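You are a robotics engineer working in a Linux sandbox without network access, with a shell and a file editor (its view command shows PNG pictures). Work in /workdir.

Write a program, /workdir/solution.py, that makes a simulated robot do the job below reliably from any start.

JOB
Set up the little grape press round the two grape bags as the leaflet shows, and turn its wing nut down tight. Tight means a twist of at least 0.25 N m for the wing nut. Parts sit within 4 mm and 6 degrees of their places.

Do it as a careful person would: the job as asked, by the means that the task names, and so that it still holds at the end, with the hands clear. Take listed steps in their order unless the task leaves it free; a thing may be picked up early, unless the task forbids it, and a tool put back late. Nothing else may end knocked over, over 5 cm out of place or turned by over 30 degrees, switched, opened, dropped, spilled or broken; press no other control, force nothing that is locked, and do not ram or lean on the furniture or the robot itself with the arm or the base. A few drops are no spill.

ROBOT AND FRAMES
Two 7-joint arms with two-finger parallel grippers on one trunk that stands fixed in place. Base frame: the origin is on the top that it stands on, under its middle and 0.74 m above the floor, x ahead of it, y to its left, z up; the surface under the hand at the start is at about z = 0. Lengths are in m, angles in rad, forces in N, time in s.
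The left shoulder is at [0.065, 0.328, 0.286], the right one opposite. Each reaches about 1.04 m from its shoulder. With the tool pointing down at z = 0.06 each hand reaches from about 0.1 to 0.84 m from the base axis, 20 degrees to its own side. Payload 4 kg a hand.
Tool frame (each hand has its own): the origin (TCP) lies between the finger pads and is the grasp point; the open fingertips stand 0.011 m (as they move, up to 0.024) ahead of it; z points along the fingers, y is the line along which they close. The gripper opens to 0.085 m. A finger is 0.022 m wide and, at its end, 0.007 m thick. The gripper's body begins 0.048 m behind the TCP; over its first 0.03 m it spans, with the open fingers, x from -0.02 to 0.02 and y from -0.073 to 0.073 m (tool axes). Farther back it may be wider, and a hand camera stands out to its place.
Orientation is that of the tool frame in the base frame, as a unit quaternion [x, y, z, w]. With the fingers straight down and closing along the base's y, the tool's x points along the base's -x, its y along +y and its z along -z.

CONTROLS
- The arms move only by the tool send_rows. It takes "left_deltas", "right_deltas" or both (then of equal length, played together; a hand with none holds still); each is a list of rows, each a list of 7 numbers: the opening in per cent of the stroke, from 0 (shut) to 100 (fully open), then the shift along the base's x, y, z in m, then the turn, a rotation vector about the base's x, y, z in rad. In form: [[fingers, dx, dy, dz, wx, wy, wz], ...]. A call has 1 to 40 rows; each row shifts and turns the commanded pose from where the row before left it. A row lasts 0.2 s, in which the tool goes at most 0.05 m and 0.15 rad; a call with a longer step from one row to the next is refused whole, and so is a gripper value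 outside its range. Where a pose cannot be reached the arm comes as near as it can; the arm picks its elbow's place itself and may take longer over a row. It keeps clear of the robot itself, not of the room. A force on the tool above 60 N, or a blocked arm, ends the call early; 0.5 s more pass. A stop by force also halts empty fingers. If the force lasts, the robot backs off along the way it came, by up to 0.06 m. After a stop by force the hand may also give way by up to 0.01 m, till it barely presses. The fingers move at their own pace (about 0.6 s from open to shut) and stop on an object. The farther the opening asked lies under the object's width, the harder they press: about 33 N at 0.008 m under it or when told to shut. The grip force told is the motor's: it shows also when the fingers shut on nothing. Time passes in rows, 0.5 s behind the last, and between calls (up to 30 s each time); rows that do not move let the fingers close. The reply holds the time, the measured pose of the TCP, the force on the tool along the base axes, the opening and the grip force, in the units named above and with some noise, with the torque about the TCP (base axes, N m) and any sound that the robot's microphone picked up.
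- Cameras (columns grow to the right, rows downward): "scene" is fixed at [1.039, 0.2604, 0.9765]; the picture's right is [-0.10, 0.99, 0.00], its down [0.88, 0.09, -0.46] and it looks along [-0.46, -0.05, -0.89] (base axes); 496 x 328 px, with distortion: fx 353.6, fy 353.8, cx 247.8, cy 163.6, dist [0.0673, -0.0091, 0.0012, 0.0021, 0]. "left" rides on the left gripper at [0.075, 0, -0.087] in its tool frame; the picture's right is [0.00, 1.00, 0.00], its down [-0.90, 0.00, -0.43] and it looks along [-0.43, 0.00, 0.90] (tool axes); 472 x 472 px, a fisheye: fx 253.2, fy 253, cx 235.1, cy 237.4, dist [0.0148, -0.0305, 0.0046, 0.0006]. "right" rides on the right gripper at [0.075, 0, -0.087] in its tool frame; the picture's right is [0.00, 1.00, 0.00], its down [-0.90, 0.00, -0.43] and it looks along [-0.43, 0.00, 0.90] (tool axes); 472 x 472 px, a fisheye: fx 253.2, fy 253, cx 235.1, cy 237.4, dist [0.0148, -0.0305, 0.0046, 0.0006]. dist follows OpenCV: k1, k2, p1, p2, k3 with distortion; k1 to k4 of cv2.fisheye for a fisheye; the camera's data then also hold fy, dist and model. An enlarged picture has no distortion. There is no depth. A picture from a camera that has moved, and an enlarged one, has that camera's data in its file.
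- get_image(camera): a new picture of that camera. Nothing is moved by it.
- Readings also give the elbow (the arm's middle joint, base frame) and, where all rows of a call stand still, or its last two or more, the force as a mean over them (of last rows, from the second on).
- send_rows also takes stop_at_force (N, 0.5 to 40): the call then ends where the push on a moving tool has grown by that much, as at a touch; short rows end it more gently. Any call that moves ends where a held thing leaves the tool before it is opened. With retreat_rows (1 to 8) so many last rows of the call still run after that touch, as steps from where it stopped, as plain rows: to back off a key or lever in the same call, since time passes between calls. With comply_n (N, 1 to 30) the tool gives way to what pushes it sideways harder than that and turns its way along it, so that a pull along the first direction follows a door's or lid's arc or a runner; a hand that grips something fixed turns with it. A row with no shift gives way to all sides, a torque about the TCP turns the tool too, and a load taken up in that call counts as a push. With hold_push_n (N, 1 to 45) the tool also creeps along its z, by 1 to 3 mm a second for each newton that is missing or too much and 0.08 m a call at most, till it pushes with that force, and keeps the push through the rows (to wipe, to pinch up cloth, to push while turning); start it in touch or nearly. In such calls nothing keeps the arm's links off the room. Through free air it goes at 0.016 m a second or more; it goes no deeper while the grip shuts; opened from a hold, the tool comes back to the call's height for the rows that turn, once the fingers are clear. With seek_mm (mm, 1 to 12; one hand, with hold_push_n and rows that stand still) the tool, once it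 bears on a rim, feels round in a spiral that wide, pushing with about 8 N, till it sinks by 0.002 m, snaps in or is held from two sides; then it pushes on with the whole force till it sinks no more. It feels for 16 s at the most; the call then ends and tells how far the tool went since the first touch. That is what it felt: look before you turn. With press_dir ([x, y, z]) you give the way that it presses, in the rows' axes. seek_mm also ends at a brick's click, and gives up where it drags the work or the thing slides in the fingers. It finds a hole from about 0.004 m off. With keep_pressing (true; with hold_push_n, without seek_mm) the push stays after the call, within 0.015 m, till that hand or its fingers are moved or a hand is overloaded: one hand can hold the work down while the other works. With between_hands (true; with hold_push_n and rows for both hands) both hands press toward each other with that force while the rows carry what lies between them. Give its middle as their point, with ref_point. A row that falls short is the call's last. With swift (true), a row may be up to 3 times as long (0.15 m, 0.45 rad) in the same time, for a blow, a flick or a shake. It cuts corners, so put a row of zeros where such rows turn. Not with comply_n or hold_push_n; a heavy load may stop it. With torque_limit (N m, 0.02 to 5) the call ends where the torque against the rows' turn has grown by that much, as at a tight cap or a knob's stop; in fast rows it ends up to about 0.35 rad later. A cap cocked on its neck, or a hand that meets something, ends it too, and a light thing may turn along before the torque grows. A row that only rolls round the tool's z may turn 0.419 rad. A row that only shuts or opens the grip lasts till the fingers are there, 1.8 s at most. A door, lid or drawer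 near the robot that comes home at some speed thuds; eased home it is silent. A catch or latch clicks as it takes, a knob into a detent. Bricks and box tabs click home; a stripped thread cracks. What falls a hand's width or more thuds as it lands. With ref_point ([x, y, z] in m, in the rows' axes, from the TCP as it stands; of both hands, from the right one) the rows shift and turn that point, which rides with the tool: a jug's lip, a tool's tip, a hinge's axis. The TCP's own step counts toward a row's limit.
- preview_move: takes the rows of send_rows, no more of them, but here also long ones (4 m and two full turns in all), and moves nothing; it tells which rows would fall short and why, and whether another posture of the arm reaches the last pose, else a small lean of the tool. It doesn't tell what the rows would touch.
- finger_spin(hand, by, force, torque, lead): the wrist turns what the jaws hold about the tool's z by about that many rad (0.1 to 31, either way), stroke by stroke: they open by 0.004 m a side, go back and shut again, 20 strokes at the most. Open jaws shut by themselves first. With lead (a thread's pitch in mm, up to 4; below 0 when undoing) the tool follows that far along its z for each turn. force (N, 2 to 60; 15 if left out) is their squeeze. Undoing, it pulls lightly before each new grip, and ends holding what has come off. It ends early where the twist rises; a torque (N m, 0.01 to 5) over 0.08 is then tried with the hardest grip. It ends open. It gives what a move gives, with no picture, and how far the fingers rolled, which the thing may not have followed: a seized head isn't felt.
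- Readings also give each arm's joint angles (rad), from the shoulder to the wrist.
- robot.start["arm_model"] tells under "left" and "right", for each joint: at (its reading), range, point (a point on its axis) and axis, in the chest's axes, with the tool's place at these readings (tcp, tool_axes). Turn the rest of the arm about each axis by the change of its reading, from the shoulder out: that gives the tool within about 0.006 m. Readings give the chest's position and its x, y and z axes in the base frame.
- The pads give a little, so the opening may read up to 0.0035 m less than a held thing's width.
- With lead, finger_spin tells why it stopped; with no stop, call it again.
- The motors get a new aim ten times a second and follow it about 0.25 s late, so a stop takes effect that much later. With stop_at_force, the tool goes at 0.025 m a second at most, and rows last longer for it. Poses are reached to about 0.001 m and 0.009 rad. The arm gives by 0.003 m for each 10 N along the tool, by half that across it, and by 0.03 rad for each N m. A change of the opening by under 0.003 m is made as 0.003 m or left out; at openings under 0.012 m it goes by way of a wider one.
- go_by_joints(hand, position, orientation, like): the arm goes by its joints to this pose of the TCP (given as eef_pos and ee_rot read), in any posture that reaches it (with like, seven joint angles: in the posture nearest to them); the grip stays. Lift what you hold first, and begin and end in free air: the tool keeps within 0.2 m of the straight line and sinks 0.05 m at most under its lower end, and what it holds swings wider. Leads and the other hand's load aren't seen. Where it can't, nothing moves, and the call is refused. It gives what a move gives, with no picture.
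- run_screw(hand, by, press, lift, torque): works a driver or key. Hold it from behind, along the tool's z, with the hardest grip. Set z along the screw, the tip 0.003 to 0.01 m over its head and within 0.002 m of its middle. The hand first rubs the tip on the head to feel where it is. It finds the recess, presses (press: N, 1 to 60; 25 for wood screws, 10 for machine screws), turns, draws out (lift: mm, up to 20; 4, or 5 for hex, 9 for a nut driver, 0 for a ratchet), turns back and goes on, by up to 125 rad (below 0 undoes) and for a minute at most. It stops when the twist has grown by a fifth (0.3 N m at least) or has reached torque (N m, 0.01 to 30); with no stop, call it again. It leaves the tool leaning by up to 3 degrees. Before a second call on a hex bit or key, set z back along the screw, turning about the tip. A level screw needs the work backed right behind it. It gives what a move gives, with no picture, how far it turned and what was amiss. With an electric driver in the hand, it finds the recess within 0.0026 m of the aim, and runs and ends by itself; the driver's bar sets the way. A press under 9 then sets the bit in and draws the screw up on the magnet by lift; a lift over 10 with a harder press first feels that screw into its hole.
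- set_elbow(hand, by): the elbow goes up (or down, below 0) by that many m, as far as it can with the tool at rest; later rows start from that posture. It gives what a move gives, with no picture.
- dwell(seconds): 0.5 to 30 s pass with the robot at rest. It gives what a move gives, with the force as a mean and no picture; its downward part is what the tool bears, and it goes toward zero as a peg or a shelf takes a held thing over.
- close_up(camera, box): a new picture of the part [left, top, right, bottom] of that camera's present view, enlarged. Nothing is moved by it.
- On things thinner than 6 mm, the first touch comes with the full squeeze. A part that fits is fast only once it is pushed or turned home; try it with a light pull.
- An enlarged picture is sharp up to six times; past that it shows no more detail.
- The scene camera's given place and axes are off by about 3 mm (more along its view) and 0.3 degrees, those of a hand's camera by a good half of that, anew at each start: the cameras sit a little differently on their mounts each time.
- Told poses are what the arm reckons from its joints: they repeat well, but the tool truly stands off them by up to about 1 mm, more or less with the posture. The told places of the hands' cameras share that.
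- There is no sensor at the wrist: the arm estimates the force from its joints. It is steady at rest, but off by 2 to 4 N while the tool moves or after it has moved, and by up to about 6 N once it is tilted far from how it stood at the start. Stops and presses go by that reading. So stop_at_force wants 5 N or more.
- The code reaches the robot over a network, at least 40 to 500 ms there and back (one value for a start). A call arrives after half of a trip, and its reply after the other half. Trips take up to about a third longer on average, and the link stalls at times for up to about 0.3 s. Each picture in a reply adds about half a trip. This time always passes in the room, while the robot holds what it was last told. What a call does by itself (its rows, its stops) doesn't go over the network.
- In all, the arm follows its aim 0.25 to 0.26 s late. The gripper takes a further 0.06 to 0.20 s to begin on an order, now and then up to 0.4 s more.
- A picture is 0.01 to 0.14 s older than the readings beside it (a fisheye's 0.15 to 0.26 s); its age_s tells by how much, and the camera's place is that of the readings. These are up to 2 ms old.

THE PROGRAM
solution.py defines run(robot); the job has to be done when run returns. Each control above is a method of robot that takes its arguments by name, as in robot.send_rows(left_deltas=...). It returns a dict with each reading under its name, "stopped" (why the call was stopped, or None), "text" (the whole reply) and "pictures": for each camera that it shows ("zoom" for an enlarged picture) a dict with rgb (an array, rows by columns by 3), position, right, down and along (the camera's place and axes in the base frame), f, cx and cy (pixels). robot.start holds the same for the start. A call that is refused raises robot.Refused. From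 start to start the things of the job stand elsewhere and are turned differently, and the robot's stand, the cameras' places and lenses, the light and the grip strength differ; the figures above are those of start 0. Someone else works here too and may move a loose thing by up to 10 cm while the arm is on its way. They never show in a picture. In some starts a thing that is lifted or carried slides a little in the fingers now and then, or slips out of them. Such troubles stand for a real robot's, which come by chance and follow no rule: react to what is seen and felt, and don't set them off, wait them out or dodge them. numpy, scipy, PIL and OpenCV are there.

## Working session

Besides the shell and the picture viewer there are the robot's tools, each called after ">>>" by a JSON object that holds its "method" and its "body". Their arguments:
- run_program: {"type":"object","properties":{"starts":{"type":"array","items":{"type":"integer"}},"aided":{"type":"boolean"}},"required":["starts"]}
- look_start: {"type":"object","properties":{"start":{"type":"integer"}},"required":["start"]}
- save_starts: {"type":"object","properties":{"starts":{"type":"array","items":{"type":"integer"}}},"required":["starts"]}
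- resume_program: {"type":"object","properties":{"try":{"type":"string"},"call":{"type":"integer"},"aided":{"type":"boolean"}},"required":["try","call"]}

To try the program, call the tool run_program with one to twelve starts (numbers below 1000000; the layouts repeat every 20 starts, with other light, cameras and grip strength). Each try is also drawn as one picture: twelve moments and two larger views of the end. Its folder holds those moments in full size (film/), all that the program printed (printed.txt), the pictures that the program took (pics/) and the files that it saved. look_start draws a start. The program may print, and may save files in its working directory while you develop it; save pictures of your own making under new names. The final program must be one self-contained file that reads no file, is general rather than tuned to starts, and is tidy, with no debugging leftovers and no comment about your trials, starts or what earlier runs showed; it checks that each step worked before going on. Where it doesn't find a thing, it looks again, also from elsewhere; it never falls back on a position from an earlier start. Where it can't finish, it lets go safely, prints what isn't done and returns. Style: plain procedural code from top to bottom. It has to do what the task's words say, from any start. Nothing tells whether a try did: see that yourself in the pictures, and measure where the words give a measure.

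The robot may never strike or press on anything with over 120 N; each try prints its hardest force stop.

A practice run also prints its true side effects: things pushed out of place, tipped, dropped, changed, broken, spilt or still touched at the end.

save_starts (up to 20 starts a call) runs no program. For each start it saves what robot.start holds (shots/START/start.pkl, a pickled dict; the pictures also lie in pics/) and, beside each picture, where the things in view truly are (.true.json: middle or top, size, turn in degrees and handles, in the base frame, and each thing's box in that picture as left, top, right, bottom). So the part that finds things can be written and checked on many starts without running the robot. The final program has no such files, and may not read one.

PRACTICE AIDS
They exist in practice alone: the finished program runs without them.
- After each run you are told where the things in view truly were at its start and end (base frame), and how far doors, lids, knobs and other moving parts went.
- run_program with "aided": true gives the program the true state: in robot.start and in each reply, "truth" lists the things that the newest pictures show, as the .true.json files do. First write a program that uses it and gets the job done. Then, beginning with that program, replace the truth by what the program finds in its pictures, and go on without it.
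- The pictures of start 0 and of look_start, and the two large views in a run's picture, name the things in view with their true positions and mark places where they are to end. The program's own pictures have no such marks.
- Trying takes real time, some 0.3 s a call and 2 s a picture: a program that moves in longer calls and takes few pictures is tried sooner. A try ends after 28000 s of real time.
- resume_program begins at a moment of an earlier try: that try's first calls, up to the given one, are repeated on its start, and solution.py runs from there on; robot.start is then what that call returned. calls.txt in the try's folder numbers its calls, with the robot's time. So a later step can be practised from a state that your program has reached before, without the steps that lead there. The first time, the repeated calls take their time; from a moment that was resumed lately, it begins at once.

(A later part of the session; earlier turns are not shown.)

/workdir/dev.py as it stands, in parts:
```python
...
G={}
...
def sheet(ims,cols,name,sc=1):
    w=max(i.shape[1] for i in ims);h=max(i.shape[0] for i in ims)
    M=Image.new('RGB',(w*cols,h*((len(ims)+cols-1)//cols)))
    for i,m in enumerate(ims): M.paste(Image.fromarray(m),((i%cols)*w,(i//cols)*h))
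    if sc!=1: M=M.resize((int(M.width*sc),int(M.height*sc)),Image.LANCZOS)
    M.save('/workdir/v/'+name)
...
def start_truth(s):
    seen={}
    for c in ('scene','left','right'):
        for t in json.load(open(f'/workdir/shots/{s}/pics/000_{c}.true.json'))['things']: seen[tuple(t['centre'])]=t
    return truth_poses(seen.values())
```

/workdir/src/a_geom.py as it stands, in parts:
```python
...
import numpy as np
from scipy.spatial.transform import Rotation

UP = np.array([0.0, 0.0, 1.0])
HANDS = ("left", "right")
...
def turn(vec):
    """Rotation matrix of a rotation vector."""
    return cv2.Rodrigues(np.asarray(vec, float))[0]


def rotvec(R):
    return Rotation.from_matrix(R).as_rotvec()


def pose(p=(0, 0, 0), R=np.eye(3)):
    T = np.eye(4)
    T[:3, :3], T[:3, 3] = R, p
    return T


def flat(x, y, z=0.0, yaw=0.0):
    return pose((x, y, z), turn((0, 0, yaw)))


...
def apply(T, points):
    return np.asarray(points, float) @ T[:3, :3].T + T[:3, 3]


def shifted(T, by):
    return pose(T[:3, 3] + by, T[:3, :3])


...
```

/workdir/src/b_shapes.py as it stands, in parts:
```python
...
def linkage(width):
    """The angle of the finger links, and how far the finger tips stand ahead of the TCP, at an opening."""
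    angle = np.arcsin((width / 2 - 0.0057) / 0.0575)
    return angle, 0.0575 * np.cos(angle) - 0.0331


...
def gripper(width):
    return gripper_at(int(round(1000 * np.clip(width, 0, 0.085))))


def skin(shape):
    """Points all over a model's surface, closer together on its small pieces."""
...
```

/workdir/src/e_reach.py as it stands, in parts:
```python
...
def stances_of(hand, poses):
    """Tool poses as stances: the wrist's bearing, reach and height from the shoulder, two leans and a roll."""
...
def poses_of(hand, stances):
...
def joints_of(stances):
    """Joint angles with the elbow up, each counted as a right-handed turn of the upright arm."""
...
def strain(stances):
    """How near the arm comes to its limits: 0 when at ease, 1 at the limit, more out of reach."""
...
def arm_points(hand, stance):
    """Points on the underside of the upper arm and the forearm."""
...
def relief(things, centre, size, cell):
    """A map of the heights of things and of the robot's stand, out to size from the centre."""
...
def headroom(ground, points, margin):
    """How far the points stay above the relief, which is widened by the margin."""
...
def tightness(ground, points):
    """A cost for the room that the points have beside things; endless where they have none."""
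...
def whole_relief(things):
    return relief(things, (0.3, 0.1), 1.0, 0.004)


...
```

```bash
cd /workdir && cat > src/f_plan.py <<'E'


# ---------------------------------------------------------------- where the parts go, and how to hold them

STEPS = (("bag", [flat(0, y, FLOOR) for y in (0.03, -0.03)]),
         ("half", [flat(0, 0, FLOOR, yaw) for yaw in (0, np.pi)]),
         ("staple", [flat(x, 0, FLOOR + EYE[2] - PIN_LENGTH) for x in (EYE[0], -EYE[0])]),
         ("board", [flat(0, 0, FLOOR + 0.05, yaw) for yaw in (0, np.pi)]),
         ("block", [flat(x, 0, FLOOR + 0.08, np.pi / 2) for x in (0.029, -0.029)]),
         ("block", [flat(0, y, FLOOR + 0.102) for y in (0.029, -0.029)]),
         ("plate", [flat(0, 0, FLOOR + 0.124)]),
         ("nut", [flat(0, 0, SPINDLE_TOP)]))
LIKE_TURNS = {"bag": 2, "half": 1, "staple": 2, "board": 1, "block": 2, "plate": 18, "nut": 18}
RELEASE = 0.008


def pinches(kind):
    """Where a part can be pinched: middle, bearing of the closing line, width and cost."""
    if kind == "half":
        return [((0.069 * np.cos(a), 0.069 * np.sin(a), 0.092), a, 0.0085, 3 * abs(a - np.pi / 2))
                for a in np.pi / 2 + 0.1537 * np.array([-5, -3, -1, 1, 3, 5])]
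    if kind == "plate":
        return [((0, 0, 0.016), a, 0.036, 0) for a in np.radians(np.arange(0, 180, 15))]
    y, z, width, offsets = {"bag": (0, 0.025, 0.0416, (0, 0.012, 0.019, 0.025)), "staple": (0, 0.047, 0.033, (0,)),
                            "board": (0.029, 0.021, 0.02, (0, 0.012, 0.016, 0.02, 0.024)), "nut": (0, 0.014, 0.034, (0,)),
                            "block": (0, 0.011, 0.022, (0, 0.012, 0.018, 0.023, 0.028))}[kind]
    return [((x, y, z), np.pi / 2, width, (x / 0.025) ** 2) for x in {*offsets, *np.negative(offsets)}]


@functools.lru_cache(maxsize=None)
def grips_of(kind):
    """Tool poses in the part's frame, with their widths and costs."""
    grips = []
    for (middle, bearing, width, cost), flip, tilt, depth in itertools.product(
            pinches(kind), (0, np.pi), np.radians(np.arange(-60, 61, 6)), (0.01, 0.007, 0.004, 0.001)):
        R = turn((0, 0, bearing + flip + np.pi / 2)) @ turn((0, tilt, 0)) @ DOWN
        tcp = middle + (depth - linkage(width)[1]) * R[:, 2]
        grips.append((pose(tcp, R), width, cost + (0.01 - depth) ** 2 / 0.007 ** 2))
    return tuple(map(np.array, zip(*grips)))


def alike(kind, T):
    """All poses in which the part fills the same place."""
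    return [T @ flat(0, 0, 0, 2 * np.pi * k / LIKE_TURNS[kind]) for k in range(LIKE_TURNS[kind])]


def effort(hand, poses, most_lean=1.05):
    stances = stances_of(hand, poses)
    lean, load = np.hypot(stances[:, 3], stances[:, 4]), strain(stances)
    return np.where((load <= 1) & (lean <= most_lean), 3 * load ** 2 + 2 * lean ** 2, np.inf)


def fingers_at(T, held_width, width):
    """Points of the gripper opened to a width, its tips as far forward as they are on the held thing."""
    return apply(T, skin(gripper(width)) + (linkage(held_width)[1] - linkage(width)[1]) * UP)


def plan_move(things, thing, targets, hands=HANDS, most_lean=1.05):
    """The best hand, grip and target, out of (pose, cost) pairs, to carry a thing there; None if there is none."""
    grips, widths, costs = grips_of(thing["kind"])
    others = [t for t in things if t is not thing]
    picks, whole = thing["pose"] @ grips, whole_relief(others)
    with_it, without = (relief(some, thing["pose"][:3, 3], 0.3, 0.001) for some in (others + [thing], others))
    there = relief(others, targets[0][0][:3, 3], 0.3, 0.001) if targets else None

    @functools.lru_cache(maxsize=None)
    def at_pick(i):
        shut = tightness(without, fingers_at(picks[i], widths[i], widths[i]))
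        return min((max(shut, tightness(with_it, fingers_at(picks[i], widths[i], widths[i] + play))), widths[i] + play)
                   for play in (0.02, 0.012, 0.03))

    @functools.lru_cache(maxsize=None)
    def at_target(k, i):
        T = targets[k][0] @ grips[i]
        return tightness(there, np.concatenate([fingers_at(T, widths[i], widths[i] + play) for play in (0, RELEASE)]))

    options, best = [], None
    for hand in hands:
        so_far = costs + effort(hand, picks)
        some = np.flatnonzero(np.isfinite(so_far))
        for k, (target, price) in enumerate(targets if len(some) else ()):
            total = so_far[some] + price + effort(hand, target @ grips[some], most_lean)
            options += [(c, hand, k, i) for c, i in zip(total, some) if np.isfinite(c)]
    for cost, hand, k, i in sorted(options):
        limit = best["cost"] if best else np.inf
        if cost >= limit:
            break
        if cost + at_pick(i)[0] < limit and cost + at_pick(i)[0] + at_target(k, i) < limit and all(
                headroom(whole, arm_points(hand, s), 0.016) > 0.015
                for s in stances_of(hand, [picks[i], targets[k][0] @ grips[i]])):
            best = {"cost": cost + at_pick(i)[0] + at_target(k, i), "hand": hand, "thing": thing, "grip": grips[i],
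                    "width": widths[i], "opening": at_pick(i)[1], "target": targets[k][0], "choice": k}
    return best
E
cat >> dev.py <<'E'
def layout(s):
    import numpy as np
    th=[{'kind':k,'pose':T} for k,T,_ in start_truth(s)]
    st=[t['pose'] for t in th if t['kind']=='staple']
    th.append({'kind':'holder','pose':G['flat'](*((st[0]+st[1])[:2,3]/2),0,G['yaw_of'](st[0])+np.pi/2)})
    return th
E
cat > t_plan.py <<'E'
from dev import *
load('a_geom','b_shapes','c_fit','e_reach','f_plan'); globals().update(G)
np.set_printoptions(precision=3,suppress=True,linewidth=160)
for s in map(int,sys.argv[1:]):
    th=layout(s);pan=[t for t in th if t['kind']=='pan'][0]['pose'];t0=time.time();out=[]
    for kind,places in STEPS:
        places=list(places)
        while places:
            drops=(0,.005,.01,.015) if kind=='board' else (0,)
            tg=[(shifted(T,d*UP),200*d,n) for n,P in enumerate(places) for T in alike(kind,pan@P) for d in drops]
            loose=[t for t in th if t['kind']==kind and not t.get('placed')]
            plans=[plan_move(th,t,[x[:2] for x in tg],most_lean=.01 if kind=='nut' else 1.05) for t in loose]
            good=[p for p in plans if p]
            if not good:
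                out.append(f'{kind}:NONE{loose[0]["pose"][:2,3]}'); t=loose[0];t['pose']=pan@places.pop(0);t['placed']=1;continue
            p=min(good,key=lambda p:p['cost']);t=p['thing']
            g=p['grip'];tip=g[:3,3]+linkage(p['width'])[1]*g[:3,2]
            out.append('%s:%s%.1f/s%d/a%d%s'%(kind[:3],p['hand'][0],p['cost'],abs(tip[0])*1000,np.degrees(np.arccos(-g[2,2])),'/d%d'%(tg[p['choice']][1]*5) if kind=='board' else ''))
            t['pose']=pan@places.pop(tg[p['choice']][2]);t['placed']=1
    print(s,'%.0fs'%(time.time()-t0),*out,flush=True)
E
(python t_plan.py 0 1 2 3 4 5 6 7 8 9 > /tmp/a.txt &  python t_plan.py 10 11 12 13 14 15 16 17 18 19 > /tmp/b.txt; wait); cat /tmp/a.txt /tmp/b.txt
```

```text
0 25s bag:r1.8/s23/a11 bag:l11.9/s24/a54 hal:l1.2/s6/a24 hal:l1.2/s6/a24 sta:l0.7/s0/a0 sta:l0.7/s0/a0 board:NONE[ 0.173 -0.223] board:NONE[0.68  0.266] block:NONE[ 0.369 -0.146] block:NONE[ 0.353 -0.002] blo:l1.5/s22/a6 blo:l2.4/s21/a18 pla:r0.2/s0/a0 nut:l0.0/s0/a0
1 28s bag:l1.8/s23/a11 bag:l13.2/s24/a54 hal:l1.2/s14/a24 hal:l1.2/s6/a24 sta:l0.7/s0/a0 sta:l0.7/s0/a0 board:NONE[ 0.188 -0.286] board:NONE[0.735 0.197] block:NONE[ 0.363 -0.208] block:NONE[ 0.298 -0.319] blo:l1.5/s22/a6 blo:l1.5/s27/a6 pla:l0.2/s0/a0 nut:l0.0/s0/a0
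2 26s bag:r1.8/s23/a11 bag:l10.5/s24/a54 hal:l1.2/s6/a24 hal:r1.7/s6/a24 sta:l0.7/s0/a0 sta:l1.3/s3/a29 board:NONE[ 0.26  -0.069] board:NONE[0.416 0.661] block:NONE[0.426 0.085] block:NONE[ 0.403 -0.065] blo:l1.5/s22/a6 blo:l2.0/s27/a6 pla:l0.3/s0/a0 nut:l0.0/s0/a0
3 28s bag:r1.6/s22/a11 bag:NONE[0.614 0.247] hal:l1.2/s14/a24 hal:l1.3/s7/a18 sta:l0.7/s0/a0 sta:l0.7/s0/a0 board:NONE[ 0.338 -0.125] board:NONE[0.729 0.363] block:NONE[ 0.358 -0.048] block:NONE[ 0.219 -0.3  ] blo:l1.5/s22/a6 blo:l2.4/s21/a18 pla:l0.2/s0/a0 nut:l0.0/s0/a0
4 35s bag:l1.8/s23/a11 bag:r12.4/s24/a59 hal:l1.2/s14/a24 hal:l1.2/s6/a24 sta:l0.7/s0/a0 sta:l0.7/s0/a0 board:NONE[ 0.231 -0.171] board:NONE[0.698 0.315] block:NONE[ 0.515 -0.126] block:NONE[ 0.427 -0.183] blo:l1.5/s22/a6 blo:l1.7/s27/a6 pla:l0.9/s0/a11 nut:l0.5/s0/a0
5 24s bag:l1.8/s23/a11 bag:NONE[0.716 0.431] hal:l1.2/s14/a24 hal:l1.2/s6/a24 sta:l0.7/s0/a0 sta:l0.7/s0/a0 board:NONE[ 0.381 -0.17 ] board:NONE[0.73  0.334] block:NONE[ 0.329 -0.005] block:NONE[ 0.486 -0.021] blo:l1.5/s22/a6 blo:r7.3/s27/a48 pla:r1.6/s0/a18 nut:l0.0/s0/a0
6 30s bag:r1.8/s23/a11 bag:NONE[0.418 0.519] hal:l1.2/s14/a24 hal:l1.2/s6/a24 sta:l0.7/s0/a0 sta:l1.4/s2/a11 board:NONE[ 0.493 -0.046] board:NONE[0.457 0.656] block:NONE[0.533 0.174] block:NONE[ 0.574 -0.001] blo:l1.5/s22/a6 blo:l1.5/s22/a6 pla:l0.2/s0/a0 nut:l0.0/s0/a0
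7 25s bag:r1.8/s23/a11 bag:NONE[0.358 0.469] hal:l1.2/s14/a24 hal:r2.7/s4/a36 sta:r0.9/s0/a11 sta:l1.9/s3/a29 board:NONE[ 0.367 -0.053] board:NONE[0.379 0.652] block:NONE[ 0.515 -0.069] block:NONE[0.347 0.066] blo:l1.8/s27/a6 blo:l2.9/s26/a24 pla:l0.9/s0/a11 nut:l0.0/s0/a0
8 28s bag:r1.8/s23/a11 bag:NONE[0.597 0.26 ] hal:l1.2/s6/a24 hal:l1.3/s6/a24 sta:l0.7/s0/a0 sta:l0.7/s0/a0 board:NONE[ 0.172 -0.15 ] board:NONE[0.697 0.335] block:NONE[ 0.301 -0.073] block:NONE[ 0.316 -0.23 ] blo:l1.5/s22/a6 block:NONE[0.843 0.433] pla:l1.1/s0/a18 nut:l0.0/s0/a0
9 29s bag:r1.8/s23/a11 bag:NONE[0.585 0.271] hal:l1.2/s6/a24 hal:l1.2/s6/a24 sta:l0.7/s0/a0 sta:l0.7/s0/a0 board:NONE[ 0.257 -0.187] board:NONE[0.806 0.248] block:NONE[ 0.439 -0.09 ] block:NONE[ 0.358 -0.166] blo:l1.5/s22/a6 blo:l1.5/s22/a6 pla:l0.2/s0/a0 nut:l0.0/s0/a0
10 30s bag:l1.8/s23/a11 bag:NONE[0.62  0.166] hal:l1.2/s6/a24 hal:l1.2/s6/a24 sta:l0.7/s0/a0 sta:l0.7/s0/a0 board:NONE[ 0.2   -0.219] board:NONE[0.822 0.41 ] block:NONE[ 0.314 -0.173] block:NONE[ 0.281 -0.329] blo:l1.5/s22/a6 blo:l1.5/s22/a6 pla:l2.4/s0/a24 nut:l0.0/s0/a0
11 31s bag:l1.6/s22/a11 bag:l10.0/s24/a54 hal:l1.2/s14/a24 hal:l1.2/s14/a24 sta:l0.7/s0/a0 sta:l0.7/s0/a0 board:NONE[ 0.202 -0.195] board:NONE[0.736 0.323] block:NONE[ 0.413 -0.098] block:NONE[ 0.172 -0.079] blo:l1.5/s22/a6 block:NONE[0.521 0.25 ] pla:l0.9/s0/a11 nut:l0.0/s0/a0
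12 30s bag:r1.8/s23/a11 bag:NONE[0.528 0.563] hal:l1.2/s6/a24 hal:l1.6/s6/a24 sta:l0.7/s0/a0 sta:l0.7/s0/a0 board:NONE[ 0.464 -0.073] board:NONE[0.441 0.712] block:NONE[0.539 0.117] block:NONE[ 0.396 -0.219] blo:l1.5/s22/a6 blo:l1.6/s27/a6 pla:l0.2/s0/a0 nut:l0.0/s0/a0
13 31s bag:r1.8/s23/a11 bag:l11.9/s24/a54 hal:l1.2/s6/a24 hal:l1.2/s6/a24 sta:l0.7/s0/a0 sta:l0.7/s0/a0 board:NONE[ 0.418 -0.026] board:NONE[0.441 0.535] block:NONE[0.523 0.158] block:NONE[ 0.567 -0.046] blo:l1.5/s22/a6 blo:l1.5/s22/a6 pla:l0.2/s0/a0 nut:l0.0/s0/a0
14 27s bag:l1.8/s23/a11 bag:r11.2/s24/a54 hal:l1.2/s6/a24 hal:l1.2/s14/a24 sta:l0.7/s0/a0 sta:l0.7/s0/a0 board:NONE[ 0.204 -0.261] board:NONE[0.712 0.385] block:NONE[ 0.165 -0.127] block:NONE[ 0.344 -0.202] blo:l1.5/s22/a6 blo:l3.7/s27/a6 pla:l0.8/s0/a6 nut:l0.0/s0/a0
15 28s bag:r1.6/s22/a11 bag:NONE[0.533 0.51 ] hal:l1.2/s6/a24 hal:l1.5/s6/a24 sta:l0.7/s0/a0 sta:l0.7/s0/a0 board:NONE[ 0.418 -0.204] board:NONE[0.472 0.681] block:NONE[0.58  0.132] block:NONE[ 0.58  -0.003] blo:l1.5/s22/a6 blo:l1.6/s27/a6 pla:l0.2/s0/a0 nut:l0.0/s0/a0
16 34s bag:l1.8/s23/a11 bag:r14.1/s24/a54 hal:l1.2/s14/a24 hal:l1.2/s6/a24 sta:r0.7/s0/a0 sta:l0.7/s0/a0 board:NONE[ 0.497 -0.421] board:NONE[0.503 0.234] block:NONE[ 0.584 -0.39 ] block:NONE[ 0.407 -0.601] blo:l1.5/s22/a6 blo:r1.5/s22/a6 pla:r0.4/s0/a0 nut:l0.0/s0/a0
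17 27s bag:l1.8/s23/a11 bag:l9.7/s24/a54 hal:l1.2/s14/a24 hal:l1.2/s6/a24 sta:l0.7/s0/a0 sta:l0.7/s0/a0 board:NONE[ 0.494 -0.141] board:NONE[0.454 0.717] block:NONE[0.571 0.053] block:NONE[ 0.579 -0.013] blo:l1.5/s22/a6 blo:l1.5/s22/a6 pla:l0.2/s0/a0 nut:l0.0/s0/a0
18 29s bag:l1.8/s23/a11 bag:NONE[0.228 0.003] hal:r1.2/s6/a24 hal:r1.2/s6/a24 sta:l0.7/s0/a0 sta:l0.7/s0/a0 board:NONE[ 0.227 -0.175] board:NONE[0.802 0.331] block:NONE[ 0.388 -0.153] block:NONE[ 0.207 -0.343] blo:l1.5/s22/a6 blo:l1.5/s22/a6 pla:l0.9/s0/a11 nut:l0.0/s0/a0
19 28s bag:l1.8/s23/a11 bag:NONE[0.323 0.298] hal:l1.2/s14/a24 hal:l1.2/s14/a24 sta:l0.7/s0/a0 sta:l0.7/s0/a0 board:NONE[ 0.221 -0.186] board:NONE[0.831 0.36 ] block:NONE[ 0.358 -0.201] block:NONE[0.328 0.007] blo:l1.5/s22/a6 blo:l1.5/s22/a6 pla:l0.2/s0/a0 nut:l0.4/s0/a0
```

```bash
cd /workdir && cat t_grip.py && cat > t_grip2.py <<'E'
from dev import *
load('a_geom','b_shapes','c_fit'); globals().update(G)
log=pickle.load(open('runs/008_start1/explore.pkl','rb'))
ims=[]
for name,w,r in log:
    if name=='front' and w in (26,):
        im=r['pictures']['zoom']['rgb']; im=(255*(im/255.)**0.55).astype(np.uint8)
        ims.append(cv2.resize(im,None,fx=2.2,fy=2.2,interpolation=cv2.INTER_CUBIC))
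im=np.full((ims[0].shape[0],700,3),255,np.uint8)
for p in gripper(.022)['pieces']:
    h=cv2.convexHull((p['corners'][:,1:]*4000+(350,550)).astype(np.int32));cv2.polylines(im,[h],True,(0,0,0))
sheet(ims+[im],2,'a.png')
E
python t_grip2.py
```

```text
from dev import *
load('a_geom','c_fit'); globals().update(G)
log=pickle.load(open('runs/008_start1/explore.pkl','rb'))
ims=[]
for name,w,r in log:
    if (name,w) not in (('front',100),('front',26),('side',26)): continue
    v=mkview(r['pictures']['zoom'])
    p=np.array([0.62,0.22,0.27]);d=unit(v['position']-(p+[0,0,.06]));z=unit(-UP+d*d[2]);x=-d if name=='front' else np.cross(z,d);T=pose(p,np.stack([x,np.cross(z,x),z],1))
    S=3500;a=np.arange(-0.085,0.085,1/S) if name=='front' else np.arange(-0.055,0.125,1/S);b=np.arange(-0.18,0.035,1/S)
    P=np.zeros((len(b),len(a),3));P[...,1 if name=='front' else 0]=a;P[...,2]=b[:,None]
    im=sample(v['rgb'],project(v,apply(T,P.reshape(-1,3))).reshape(len(b),len(a),2))
    im=np.ascontiguousarray(np.clip((im/255.)**.55*255,0,255).astype(np.uint8))
    for k in range(-18,13):
        x=int((k*.01-a[0])*S);y=int((k*.01-b[0])*S)
        for k2 in range(-18,13): cv2.circle(im,(x,int((k2*.01-b[0])*S)),1,(255,255,0) if k and k2 else (255,0,0),-1)
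        if k%2==0: cv2.putText(im,str(k*10),(x-10,12),0,.4,(255,0,0));cv2.putText(im,str(k*10),(0,y+4),0,.4,(255,0,0))
    print(name,w);ims.append(im)
sheet(ims,3,'a.png')
```

View /workdir/v/a.png

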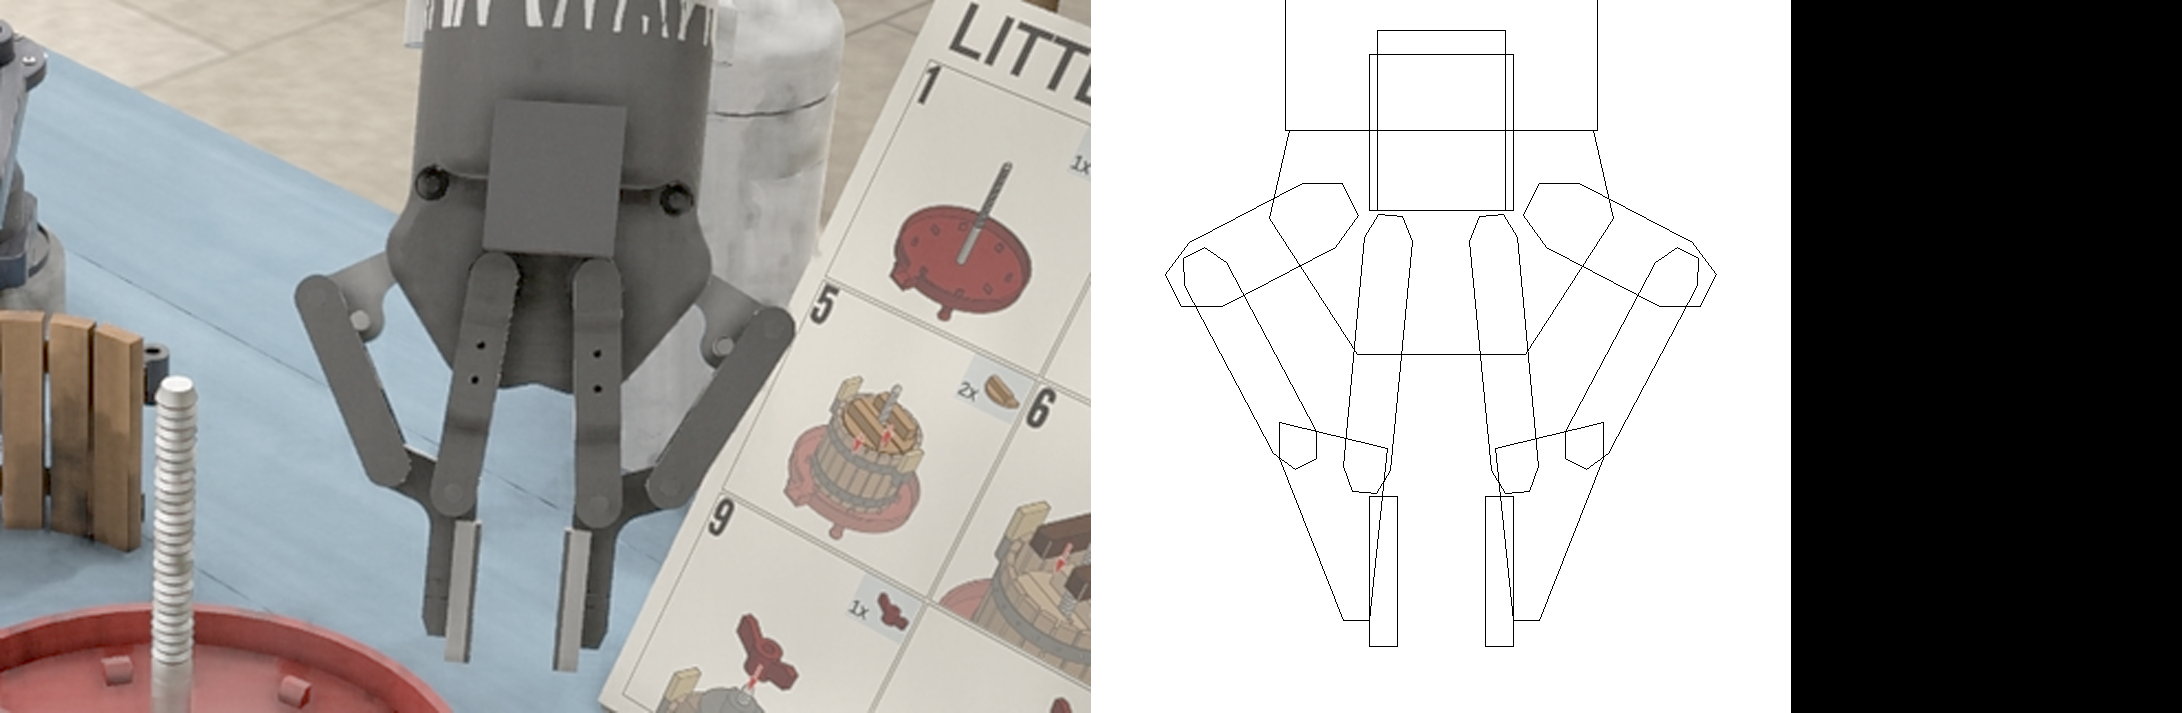

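```bash
cd /workdir && cat > src/g_move.py <<'E'


# ---------------------------------------------------------------- moving the arms

STROKE = 0.085
JOINT_SIGNS = {"left": np.array([-1, 1, 1, 1, 1, 1, 1]), "right": np.array([1, 1, -1, 1, -1, 1, -1])}
PARKED = {"left": np.array([1.3, 0.32, 0.42, 0, 0, 0]), "right": np.array([-1.3, 0.32, 0.42, 0, 0, 0])}


def tool(world, hand):
    reading = world["reading"]
    return pose(reading[hand + "_eef_pos"], Rotation.from_quat(reading[hand + "_ee_rot"]).as_matrix())


def jaw_width(world, hand):
    return world["reading"][hand + "_gripper_width"]


def play(world, hand, steps, **options):
    """Plays steps of six numbers at the hand's present opening. Returns why they were stopped, or None."""
    rows = [[100 * world["opening"][hand] / STROKE, *map(float, step)] for step in steps]
    for first in range(0, len(rows), 40):
        world["reading"] = world["robot"].send_rows(**{hand + "_deltas": rows[first:first + 40]}, **options)
        if world["reading"]["stopped"]:
            return world["reading"]["stopped"]
    return None


def set_jaws(world, hand, width):
    world["opening"][hand] = float(np.clip(width, 0, STROKE))
    play(world, hand, np.zeros((3, 6)))


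def steps_between(A, B):
    return np.c_[B[:, :3, 3] - A[:, :3, 3], rotvec(B[:, :3, :3] @ A[:, :3, :3].transpose(0, 2, 1))]


def steps_along(poses, stride, eased=True):
    """Steps through the poses, none longer than the stride."""
    poses = np.array(poses)
    steps = steps_between(poses[:-1], poses[1:])
    lengths = np.maximum(np.linalg.norm(steps[:, :3], axis=1), np.linalg.norm(steps[:, 3:], axis=1) / 3.2)
    marks = np.r_[0, np.cumsum(lengths + 1e-9)]
    if marks[-1] < 1e-5:
        return np.zeros((0, 6))
    share = np.linspace(0, 1, int((1.5 if eased else 1) * marks[-1] / stride) + 2)
    at = np.minimum(marks[-1] * (share * share * (3 - 2 * share) if eased else share), marks[-1])
    path = np.tile(np.eye(4), (len(at), 1, 1))
    path[:, :3, :3] = Slerp(marks, Rotation.from_matrix(poses[:, :3, :3]))(at).as_matrix()
    path[:, :3, 3] = np.c_[tuple(np.interp(at, marks, poses[:, k, 3]) for k in range(3))]
    return steps_between(path[:-1], path[1:])


def glide(world, hand, *goals, stride=0.012):
    """Straight moves through free air."""
    poses = [tool(world, hand), *goals]
    return play(world, hand, np.concatenate([steps_along(leg, stride) for leg in zip(poses, poses[1:])]
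                                            + [np.zeros((1, 6))]))


def feel(world, hand, goal, force, stride=0.005):
    """A straight move that ends at a touch."""
    return play(world, hand, steps_along([tool(world, hand), goal], stride, False), stop_at_force=force)


def go_by_joints(world, hand, stance):
    T = poses_of(hand, stance)[0]
    world["reading"] = world["robot"].go_by_joints(
        hand=hand, position=T[:3, 3].tolist(), orientation=Rotation.from_matrix(T[:3, :3]).as_quat().tolist(),
        like=(joints_of(stance[None])[0] * JOINT_SIGNS[hand]).tolist())
E
sed -i 's/from scipy.spatial.transform import Rotation$/from scipy.spatial.transform import Rotation, Slerp/' src/a_geom.py
cat > build.py <<'E'
import sys
parts=sys.argv[1:] or ['a_geom','b_shapes','c_fit','d_find','e_reach','f_plan','g_move','h_look','i_work']
open('/workdir/solution.py','w').write(''.join(open(f'/workdir/src/{n}.py').read() for n in parts))
E
cat > src/x_probe.py <<'E'


def run(robot):
    np.set_printoptions(precision=4,suppress=True,linewidth=160)
    world={"robot":robot,"reading":robot.start,"opening":{h:STROKE for h in HANDS}}
    t=[t for t in robot.start['truth'] if t['name']=='press pan'][0]
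    pan=flat(*t['centre'][:2],0,np.radians(t['yaw']))@flat(0,0.0125)
    for h in HANDS:
        glide(world,h,shifted(tool(world,h),(0.41-tool(world,h)[2,3])*UP),stride=.04)
    for h in HANDS:
        go_by_joints(world,h,PARKED[h]); print(h,world['reading']['t'],world['reading'][h+'_joint angles'],tool(world,h)[:3,3]-poses_of(h,PARKED[h])[0][:3,3])
    h='left'
    def rep(tag,goal):
        r=world['reading'];T=tool(world,h)
        print(tag,r['t'],r['stopped'],(T[:3,3]-goal[:3,3])*1000,rotvec(T[:3,:3]@goal[:3,:3].T),r[h+'_joint angles'],joints_of(stances_of(h,goal))[0]*JOINT_SIGNS[h],r[h+'_ft_force'])
    cur=PARKED[h]
    for s in ([0.2,0.6,0.3,0,-0.3,2.3],[-0.6,0.3,0.35,0.3,0.2,-2.3],[0.,0.45,0.35,-0.4,0.1,1.0],[0.,0.7,0.18,0,-0.6,0.0],[0,0.4,0.4,0,0,0]):
        way=poses_of(h,np.linspace(stances_of(h,tool(world,h))[0],s,30))
        play(world,h,np.r_[steps_along(way,.04),np.zeros((1,6))]);rep('far',way[-1])
        glide(world,h,way[-1]);rep(' again',way[-1])
        glide(world,h,way[-1]);rep(' again',way[-1])
    set_jaws(world,h,0.0); print(world['reading']['text'])
    c=pan[:3,3];b=np.arctan2(*(c-SHOULDERS[h])[1::-1]);R=turn((0,0,b))@DOWN;tip=linkage(0)[1]
    at=lambda y,depth: pose(c+R[:,1]*y+UP*(SPINDLE_TOP-depth+tip),R)
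    glide(world,h,at(.045,-.05),stride=.03)
    for depth in (.012,.022,.032):
        glide(world,h,at(.038,depth))
        feel(world,h,at(.016,depth),5,.001);rep('probe %.3f y=%.4f'%(depth,(tool(world,h)[:3,3]-c)@R[:,1]),at(0,depth))
        play(world,h,np.zeros((3,6)));print(world['reading'][h+'_mean force'])
        glide(world,h,at(.038,depth))
    glide(world,h,at(.045,-.05),stride=.03)
    r=robot.get_image(camera='left');print(r['text'], {k:v for k,v in r['pictures']['left'].items() if k!='rgb'},tool(world,h))
    print([ (k,v) for k,v in world['reading'].items() if k.startswith('left')])
E
python build.py a_geom b_shapes c_fit e_reach f_plan g_move x_probe
```

```text
(no output)
```

>>> {"method": "run_program", "body": {"starts": [0], "aided": true}}

```text
start 0: the program ran to its end; ended at 112 s after 37 calls; force stops 0; side effects: none; picture: runs/009_start0/film.png
truly, at the start (base frame, m): press pan middle [0.424, 0.158, 0.105], turned 49.0 degrees; basket half middle [0.154, -0.015, 0.05], turned -134.0 degrees; staple middle [0.522, -0.016, 0.033], turned 135.0 degrees; grape bag middle [0.287, -0.071, 0.025], turned 128.0 degrees; press board middle [0.186, -0.253, 0.015], turned -156.0 degrees; press block middle [0.369, -0.146, 0.011], turned 81.0 degrees; press block middle [0.353, -0.002, 0.011], turned 156.0 degrees; basket half middle [0.547, 0.445, 0.05], turned -127.0 degrees; staple middle [0.581, 0.044, 0.033], turned 135.0 degrees; grape bag middle [0.648, 0.178, 0.025], turned 141.0 degrees; press board middle [0.706, 0.285, 0.015], turned -54.0 degrees; press block middle [0.861, 0.313, 0.011], turned -11.0 degrees; press block middle [0.729, 0.435, 0.011], turned -175.0 degrees; thrust plate middle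 [0.138, 0.166, 0.013], turned 132.0 degrees; wing nut middle [0.58, 0.306, 0.017], turned -44.0 degrees; leaflet middle [0.344, 0.551, 0.133], turned 49.0 degrees
truly, at the end (base frame, m): press pan middle [0.424, 0.158, 0.105], turned 49.0 degrees; basket half middle [0.154, -0.015, 0.05], turned -134.0 degrees; staple middle [0.522, -0.016, 0.033], turned 135.0 degrees; grape bag middle [0.287, -0.071, 0.025], turned 128.0 degrees; press board middle [0.186, -0.253, 0.015], turned -156.0 degrees; press block middle [0.369, -0.146, 0.011], turned 81.0 degrees; press block middle [0.353, -0.002, 0.011], turned 156.0 degrees; basket half middle [0.547, 0.445, 0.05], turned -127.0 degrees; staple middle [0.581, 0.044, 0.033], turned 135.0 degrees; grape bag middle [0.648, 0.178, 0.025], turned 141.0 degrees; press board middle [0.706, 0.285, 0.015], turned -54.0 degrees; press block middle [0.861, 0.313, 0.011], turned -11.0 degrees; press block middle [0.729, 0.435, 0.011], turned -175.0 degrees; thrust plate middle [0.138, 0.166, 0.013], turned 132.0 degrees; wing nut middle [0.58, 0.306, 0.017], turned -44.0 degrees
0.206, -0.017, 1.401, 0.005, 1.536, 0.0]
left_elbow: [0.1459, 0.3368, 0.6979]
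right_eef_pos: [0.1459, -0.6383, 0.3966]
right_ee_rot: [0.796, -0.605, -0.001, 0.001]
right_ft_force: [-0.6, -1.1, 0.7]
right_mean force: [-0.62, -1.26, 0.66]
right_wrist_torque: [0.28, -0.03, -0.07]
right_gripper_width: 0.0852
right_grasp_force: 0.0
right_joint angles: [-0.969, 0.003, 0.335, 1.569, 0.002, 1.569, 0.003]
right_elbow: [0.0569, -0.3362, 0.707]
left joints allow a turn about the tool's z of: [3.142, -3.142]
chest position: [-0.0001, 0.0, 0.2859]
chest axes: [[1.0, 0.0, 0.0], [0.0, 1.0, 0.0], [0.0, 0.0, 1.0]]
probe 0.012 y=0.0183 87.2 None [ -8.6661 -16.1007   0.4832] [-0.0043 -0.0011 -0.0028] [0.29, 0.295, -0.236, 1.812, 0.075, 1.038, -0.119] [ 0.4328  0.2871 -0.      1.8126  0.      1.0418  0.    ] [-0.5, -3.2, -0.2]
[-0.54, -3.24, -0.14]
probe 0.022 y=0.0192 96.8 stopped in row 22 (left hand): the force on the tool changed by as much as was asked; the commanded pose now lies on the row's line, as far along as the tool got [ -7.8661 -17.5007   0.1832] [-0.003   0.0048  0.0015] [0.293, 0.316, -0.236, 1.822, 0.08, 1.016, -0.127] [ 0.4328  0.2998 -0.      1.8314  0.      1.0104  0.    ] [0.1, -0.4, -0.3]
[0.4, -0.03, -0.54]
probe 0.032 y=0.0196 106.4 stopped in row 22 (left hand): the force on the tool changed by as much as was asked; the commanded pose now lies on the row's line, as far along as the tool got [ -8.3661 -17.7007   0.3832] [0.0071 0.0046 0.0035] [0.304, 0.332, -0.232, 1.834, 0.093, 0.991, -0.145] [ 0.4328  0.3133 -0.      1.8494  0.      0.9789  0.    ] [1.1, -1.3, -0.3]
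[1.12, -1.11, -0.26]
taken {'position': array([0.4647, 0.095 , 0.3705]), 'right': array([-0.415 , -0.9098,  0.0047]), 'down': array([-0.8218,  0.377 ,  0.4273]), 'along': array([-0.3906,  0.1734, -0.9041]), 'f': 253.2, 'cx': 235.1, 'cy': 237.4, 'fy': 253.0, 'dist': array([ 0.0148, -0.0305,  0.0046,  0.0006]), 'model': 'fisheye', 'age_s': 0.231} [[ 0.9093 -0.4162 -0.0009  0.3957]
 [-0.4162 -0.9092 -0.0039  0.1254]
 [ 0.0009  0.0039 -1.      0.2833]
 [ 0.      0.      0.      1.    ]]
[('left_eef_pos', [0.3957, 0.1254, 0.2833]), ('left_ee_rot', [0.977, -0.213, 0.0, 0.002]), ('left_ft_force', [1.0, 0.3, -1.0]), ('left_wrist_torque', [0.0, 0.09, 0.17]), ('left_gripper_width', 0.0), ('left_grasp_force', 26.5), ('left_joint angles', [0.34, 0.241, -0.253, 1.669, 0.059, 1.237, -0.178]), ('left_elbow', [0.1551, 0.302, 0.6949]), ("left joints allow a turn about the tool's z of", [4.363, -2.967])]
```

```bash
cd /workdir && head -c 5000 runs/009_start0/printed.txt; cat runs/009_start0/calls.txt | cut -c1-150 | head -50
```

```text
left 12.8 [-0.86, 0.002, 0.447, 1.571, 0.0, 1.569, 0.012] [ 0.0003 -0.0001  0.0001]
right 20.5 [-0.969, 0.003, 0.335, 1.569, 0.002, 1.569, 0.003] [0.0001 0.     0.0002]
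far 26.7 None [ 0.2197 -0.0726 -0.4234] [-0.0017 -0.0026  0.001 ] [-0.035, 0.757, 0.424, 0.867, -0.335, 1.265, -2.138] [-0.2     0.7466  0.      0.8521 -0.      1.2428 -2.3   ] [0.8, -0.5, -0.4]
 again 27.9 None [ 0.1197  0.1274 -0.0234] [-0.0017 -0.0026  0.001 ] [-0.037, 0.757, 0.424, 0.867, -0.337, 1.265, -2.138] [-0.2     0.7466  0.      0.8521 -0.      1.2428 -2.3   ] [0.7, -0.6, -0.3]
 again 29.1 None [-0.7803  0.3274 -0.1234] [-0.0012  0.0058  0.0019] [-0.038, 0.763, 0.424, 0.855, -0.335, 1.281, -2.14] [-0.2     0.7466  0.      0.8521 -0.      1.2428 -2.3   ] [1.8, -0.2, -0.5]
far 43.7 None [ 0.6894 -0.6891  0.0995] [ 0.0067  0.0004 -0.0009] [0.087, 0.003, -0.51, 1.796, 0.304, 1.553, 2.265] [ 0.6    -0.0151 -0.      1.8126  0.298   1.5512  2.2629] [1.1, 0.3, 0.2]
 again 44.9 None [-0.3106  0.4109  0.3995] [-0.0035 -0.0011  0.0006] [0.08, -0.007, -0.504, 1.799, 0.295, 1.546, 2.278] [ 0.6    -0.0151 -0.      1.8126  0.298   1.5512  2.2629] [1.4, 0.4, 0.0]
 again 46.1 None [-0.3106  0.4109  0.2995] [-0.0035 -0.0011  0.0006] [0.08, -0.005, -0.504, 1.799, 0.295, 1.546, 2.278] [ 0.6    -0.0151 -0.      1.8126  0.298   1.5512  2.2629] [1.5, 0.3, -0.1]
far 57.0 None [-0.3195 -0.878  -0.6369] [-0.0064 -0.0024  0.0031] [-0.014, 0.335, -0.012, 1.391, -0.401, 1.522, -0.958] [-0.      0.3371  0.      1.3839 -0.3996  1.5298 -0.9613] [-0.4, -0.4, -1.0]
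 again 58.2 None [0.6805 0.322  0.0631] [ 0.0027 -0.0024  0.0017] [-0.009, 0.337, -0.012, 1.384, -0.393, 1.527, -0.963] [-0.      0.3371  0.      1.3839 -0.3996  1.5298 -0.9613] [0.2, -0.8, -0.4]
 again 59.4 None [-0.5195  0.322   0.2631] [ 0.0027 -0.0024  0.0017] [-0.009, 0.333, -0.012, 1.388, -0.393, 1.525, -0.963] [-0.      0.3371  0.      1.3839 -0.3996  1.5298 -0.9613] [0.4, -0.7, 0.3]
far 64.2 None [ 0.5432 -0.4    -1.2586] [ 0.0069  0.0014 -0.002 ] [0.002, 1.166, 0.01, 0.363, -0.005, 1.014, 0.003] [-0.      1.1608  0.      0.3707  0.      1.01   -0.    ] [0.7, -0.4, -1.2]
 again 65.3 None [ 0.3432 -0.2     0.5414] [-0.0019 -0.0011 -0.0006] [-0.002, 1.162, 0.005, 0.365, -0.01, 1.012, 0.005] [-0.      1.1608  0.      0.3707  0.      1.01   -0.    ] [1.6, -0.1, -1.0]
 again 66.5 None [-0.3568 -0.2     0.0414] [-0.0019 -0.0011 -0.0006] [-0.002, 1.157, 0.005, 0.379, -0.01, 1.004, 0.005] [-0.      1.1608  0.      0.3707  0.      1.01   -0.    ] [1.0, 0.8, -0.9]
far 71.3 None [0.5 0.4 0.7] [0.002 0.002 0.   ] [-0.017, 0.208, -0.017, 1.398, 0.005, 1.536, 0.0] [-0.      0.2054  0.      1.4031  0.      1.5331 -0.    ] [0.7, -0.4, -0.3]
 again 72.5 None [-0.3 -0.8 -0.7] [0.002 0.002 0.   ] [-0.014, 0.208, -0.017, 1.403, 0.005, 1.532, -0.003] [-0.      0.2054  0.      1.4031  0.      1.5331 -0.    ] [0.0, -0.2, 0.2]
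 again 73.7 None [-0.3  0.4  0.4] [0.002 0.002 0.   ] [-0.017, 0.206, -0.017, 1.401, 0.005, 1.536, 0.0] [-0.      0.2054  0.      1.4031  0.      1.5331 -0.    ] [0.1, -0.1, 0.1]
t: 75.7
left_eef_pos: [0.4597, 0.3303, 0.3766]
left_ee_rot: [1.0, 0.0, -0.001, -0.001]
left_ft_force: [0.0, -0.1, 0.2]
left_mean force: [-0.07, -0.09, 0.08]
left_wrist_torque: [0.24, -0.13, -0.05]
left_gripper_width: 0.0
left_grasp_force: 26.5
left_joint angles: [-0.016, 0.206, -0.017, 1.401, 0.005, 1.536, 0.0]
left_elbow: [0.1459, 0.3368, 0.6979]
right_eef_pos: [0.1459, -0.6383, 0.3966]
right_ee_rot: [0.796, -0.605, -0.001, 0.001]
right_ft_force: [-0.6, -1.1, 0.7]
right_mean force: [-0.62, -1.26, 0.66]
right_wrist_torque: [0.28, -0.03, -0.07]
right_gripper_width: 0.0852
right_grasp_force: 0.0
right_joint angles: [-0.969, 0.003, 0.335, 1.569, 0.002, 1.569, 0.003]
right_elbow: [0.0569, -0.3362, 0.707]
left joints allow a turn about the tool's z of: [3.142, -3.142]
chest position: [-0.0001, 0.0, 0.2859]
chest axes: [[1.0, 0.0, 0.0], [0.0, 1.0, 0.0], [0.0, 0.0, 1.0]]
probe 0.012 y=0.0183 87.2 None [ -8.6661 -16.1007   0.4832] [-0.0043 -0.0011 -0.0028] [0.29, 0.295, -0.236, 1.812, 0.075, 1.038, -0.119] [ 0.4328  0.2871 -0.      1.8126  0.      1.0418  0.    ] [-0.5, -3.2, -0.2]
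[-0.54, -3.24, -0.14]
probe 0.022 y=0.0192 96.8 stopped in row 22 (left hand): the force on the tool changed by as much as was asked; the commanded pose now lies on the row's line, as far along as the tool got [ -7.8661 -17.5007   0.1832] [-0.003   0.0048  0.0015] [0.293, 0.316, -0.236, 1.822, 0.08, 1.016, -0.127] [ 0.4328  0.2998 -0.      1.8314  0.      1.0104  0.    ] [0.1, -0.4, -0.3]
[0.4, -0.03, -0.54]
probe 0.032 y=0.0196 106.4 stopped in row 22 (left hand): the force on the tool changed by as much as was asked; the commanded pose now lies on the row's line, as far along as the tool got [ -8.3661 -17.7007   0.3832] [0.0071 0.0046 0.0035] [0.304, 0.332, -0.232, 1.834, 0.093, 0.991, -0.145] [ 0.4328  0.3133 -0.      1.8494  0.      0.9789  0.    ] [1.1, -1.3, -0.3]
[1.12, -1.11, -0.26]
taken {'position': array([0.4647, 0.095 , 0.3705]), 'right':1 1.6 s send_rows
2 3.4 s send_rows
3 12.8 s go_by_joints
4 20.5 s go_by_joints
5 26.7 s send_rows
6 27.9 s send_rows
7 29.1 s send_rows
8 37.9 s send_rows
9 43.7 s send_rows
10 44.9 s send_rows
11 46.1 s send_rows
12 54.8 s send_rows
13 57.0 s send_rows
14 58.2 s send_rows
15 59.4 s send_rows
16 64.2 s send_rows
17 65.3 s send_rows
18 66.5 s send_rows
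19 71.3 s send_rows
20 72.5 s send_rows
21 73.7 s send_rows
22 75.7 s send_rows
23 79.1 s send_rows
24 81.8 s send_rows
25 87.2 s send_rows
26 88.5 s send_rows
27 90.1 s send_rows
28 91.5 s send_rows
29 96.8 s send_rows
30 98.2 s send_rows
31 99.8 s send_rows
32 101.1 s send_rows
33 106.4 s send_rows
34 107.8 s send_rows
35 109.4 s send_rows
36 111.4 s send_rows
37 111.6 s get_image
```

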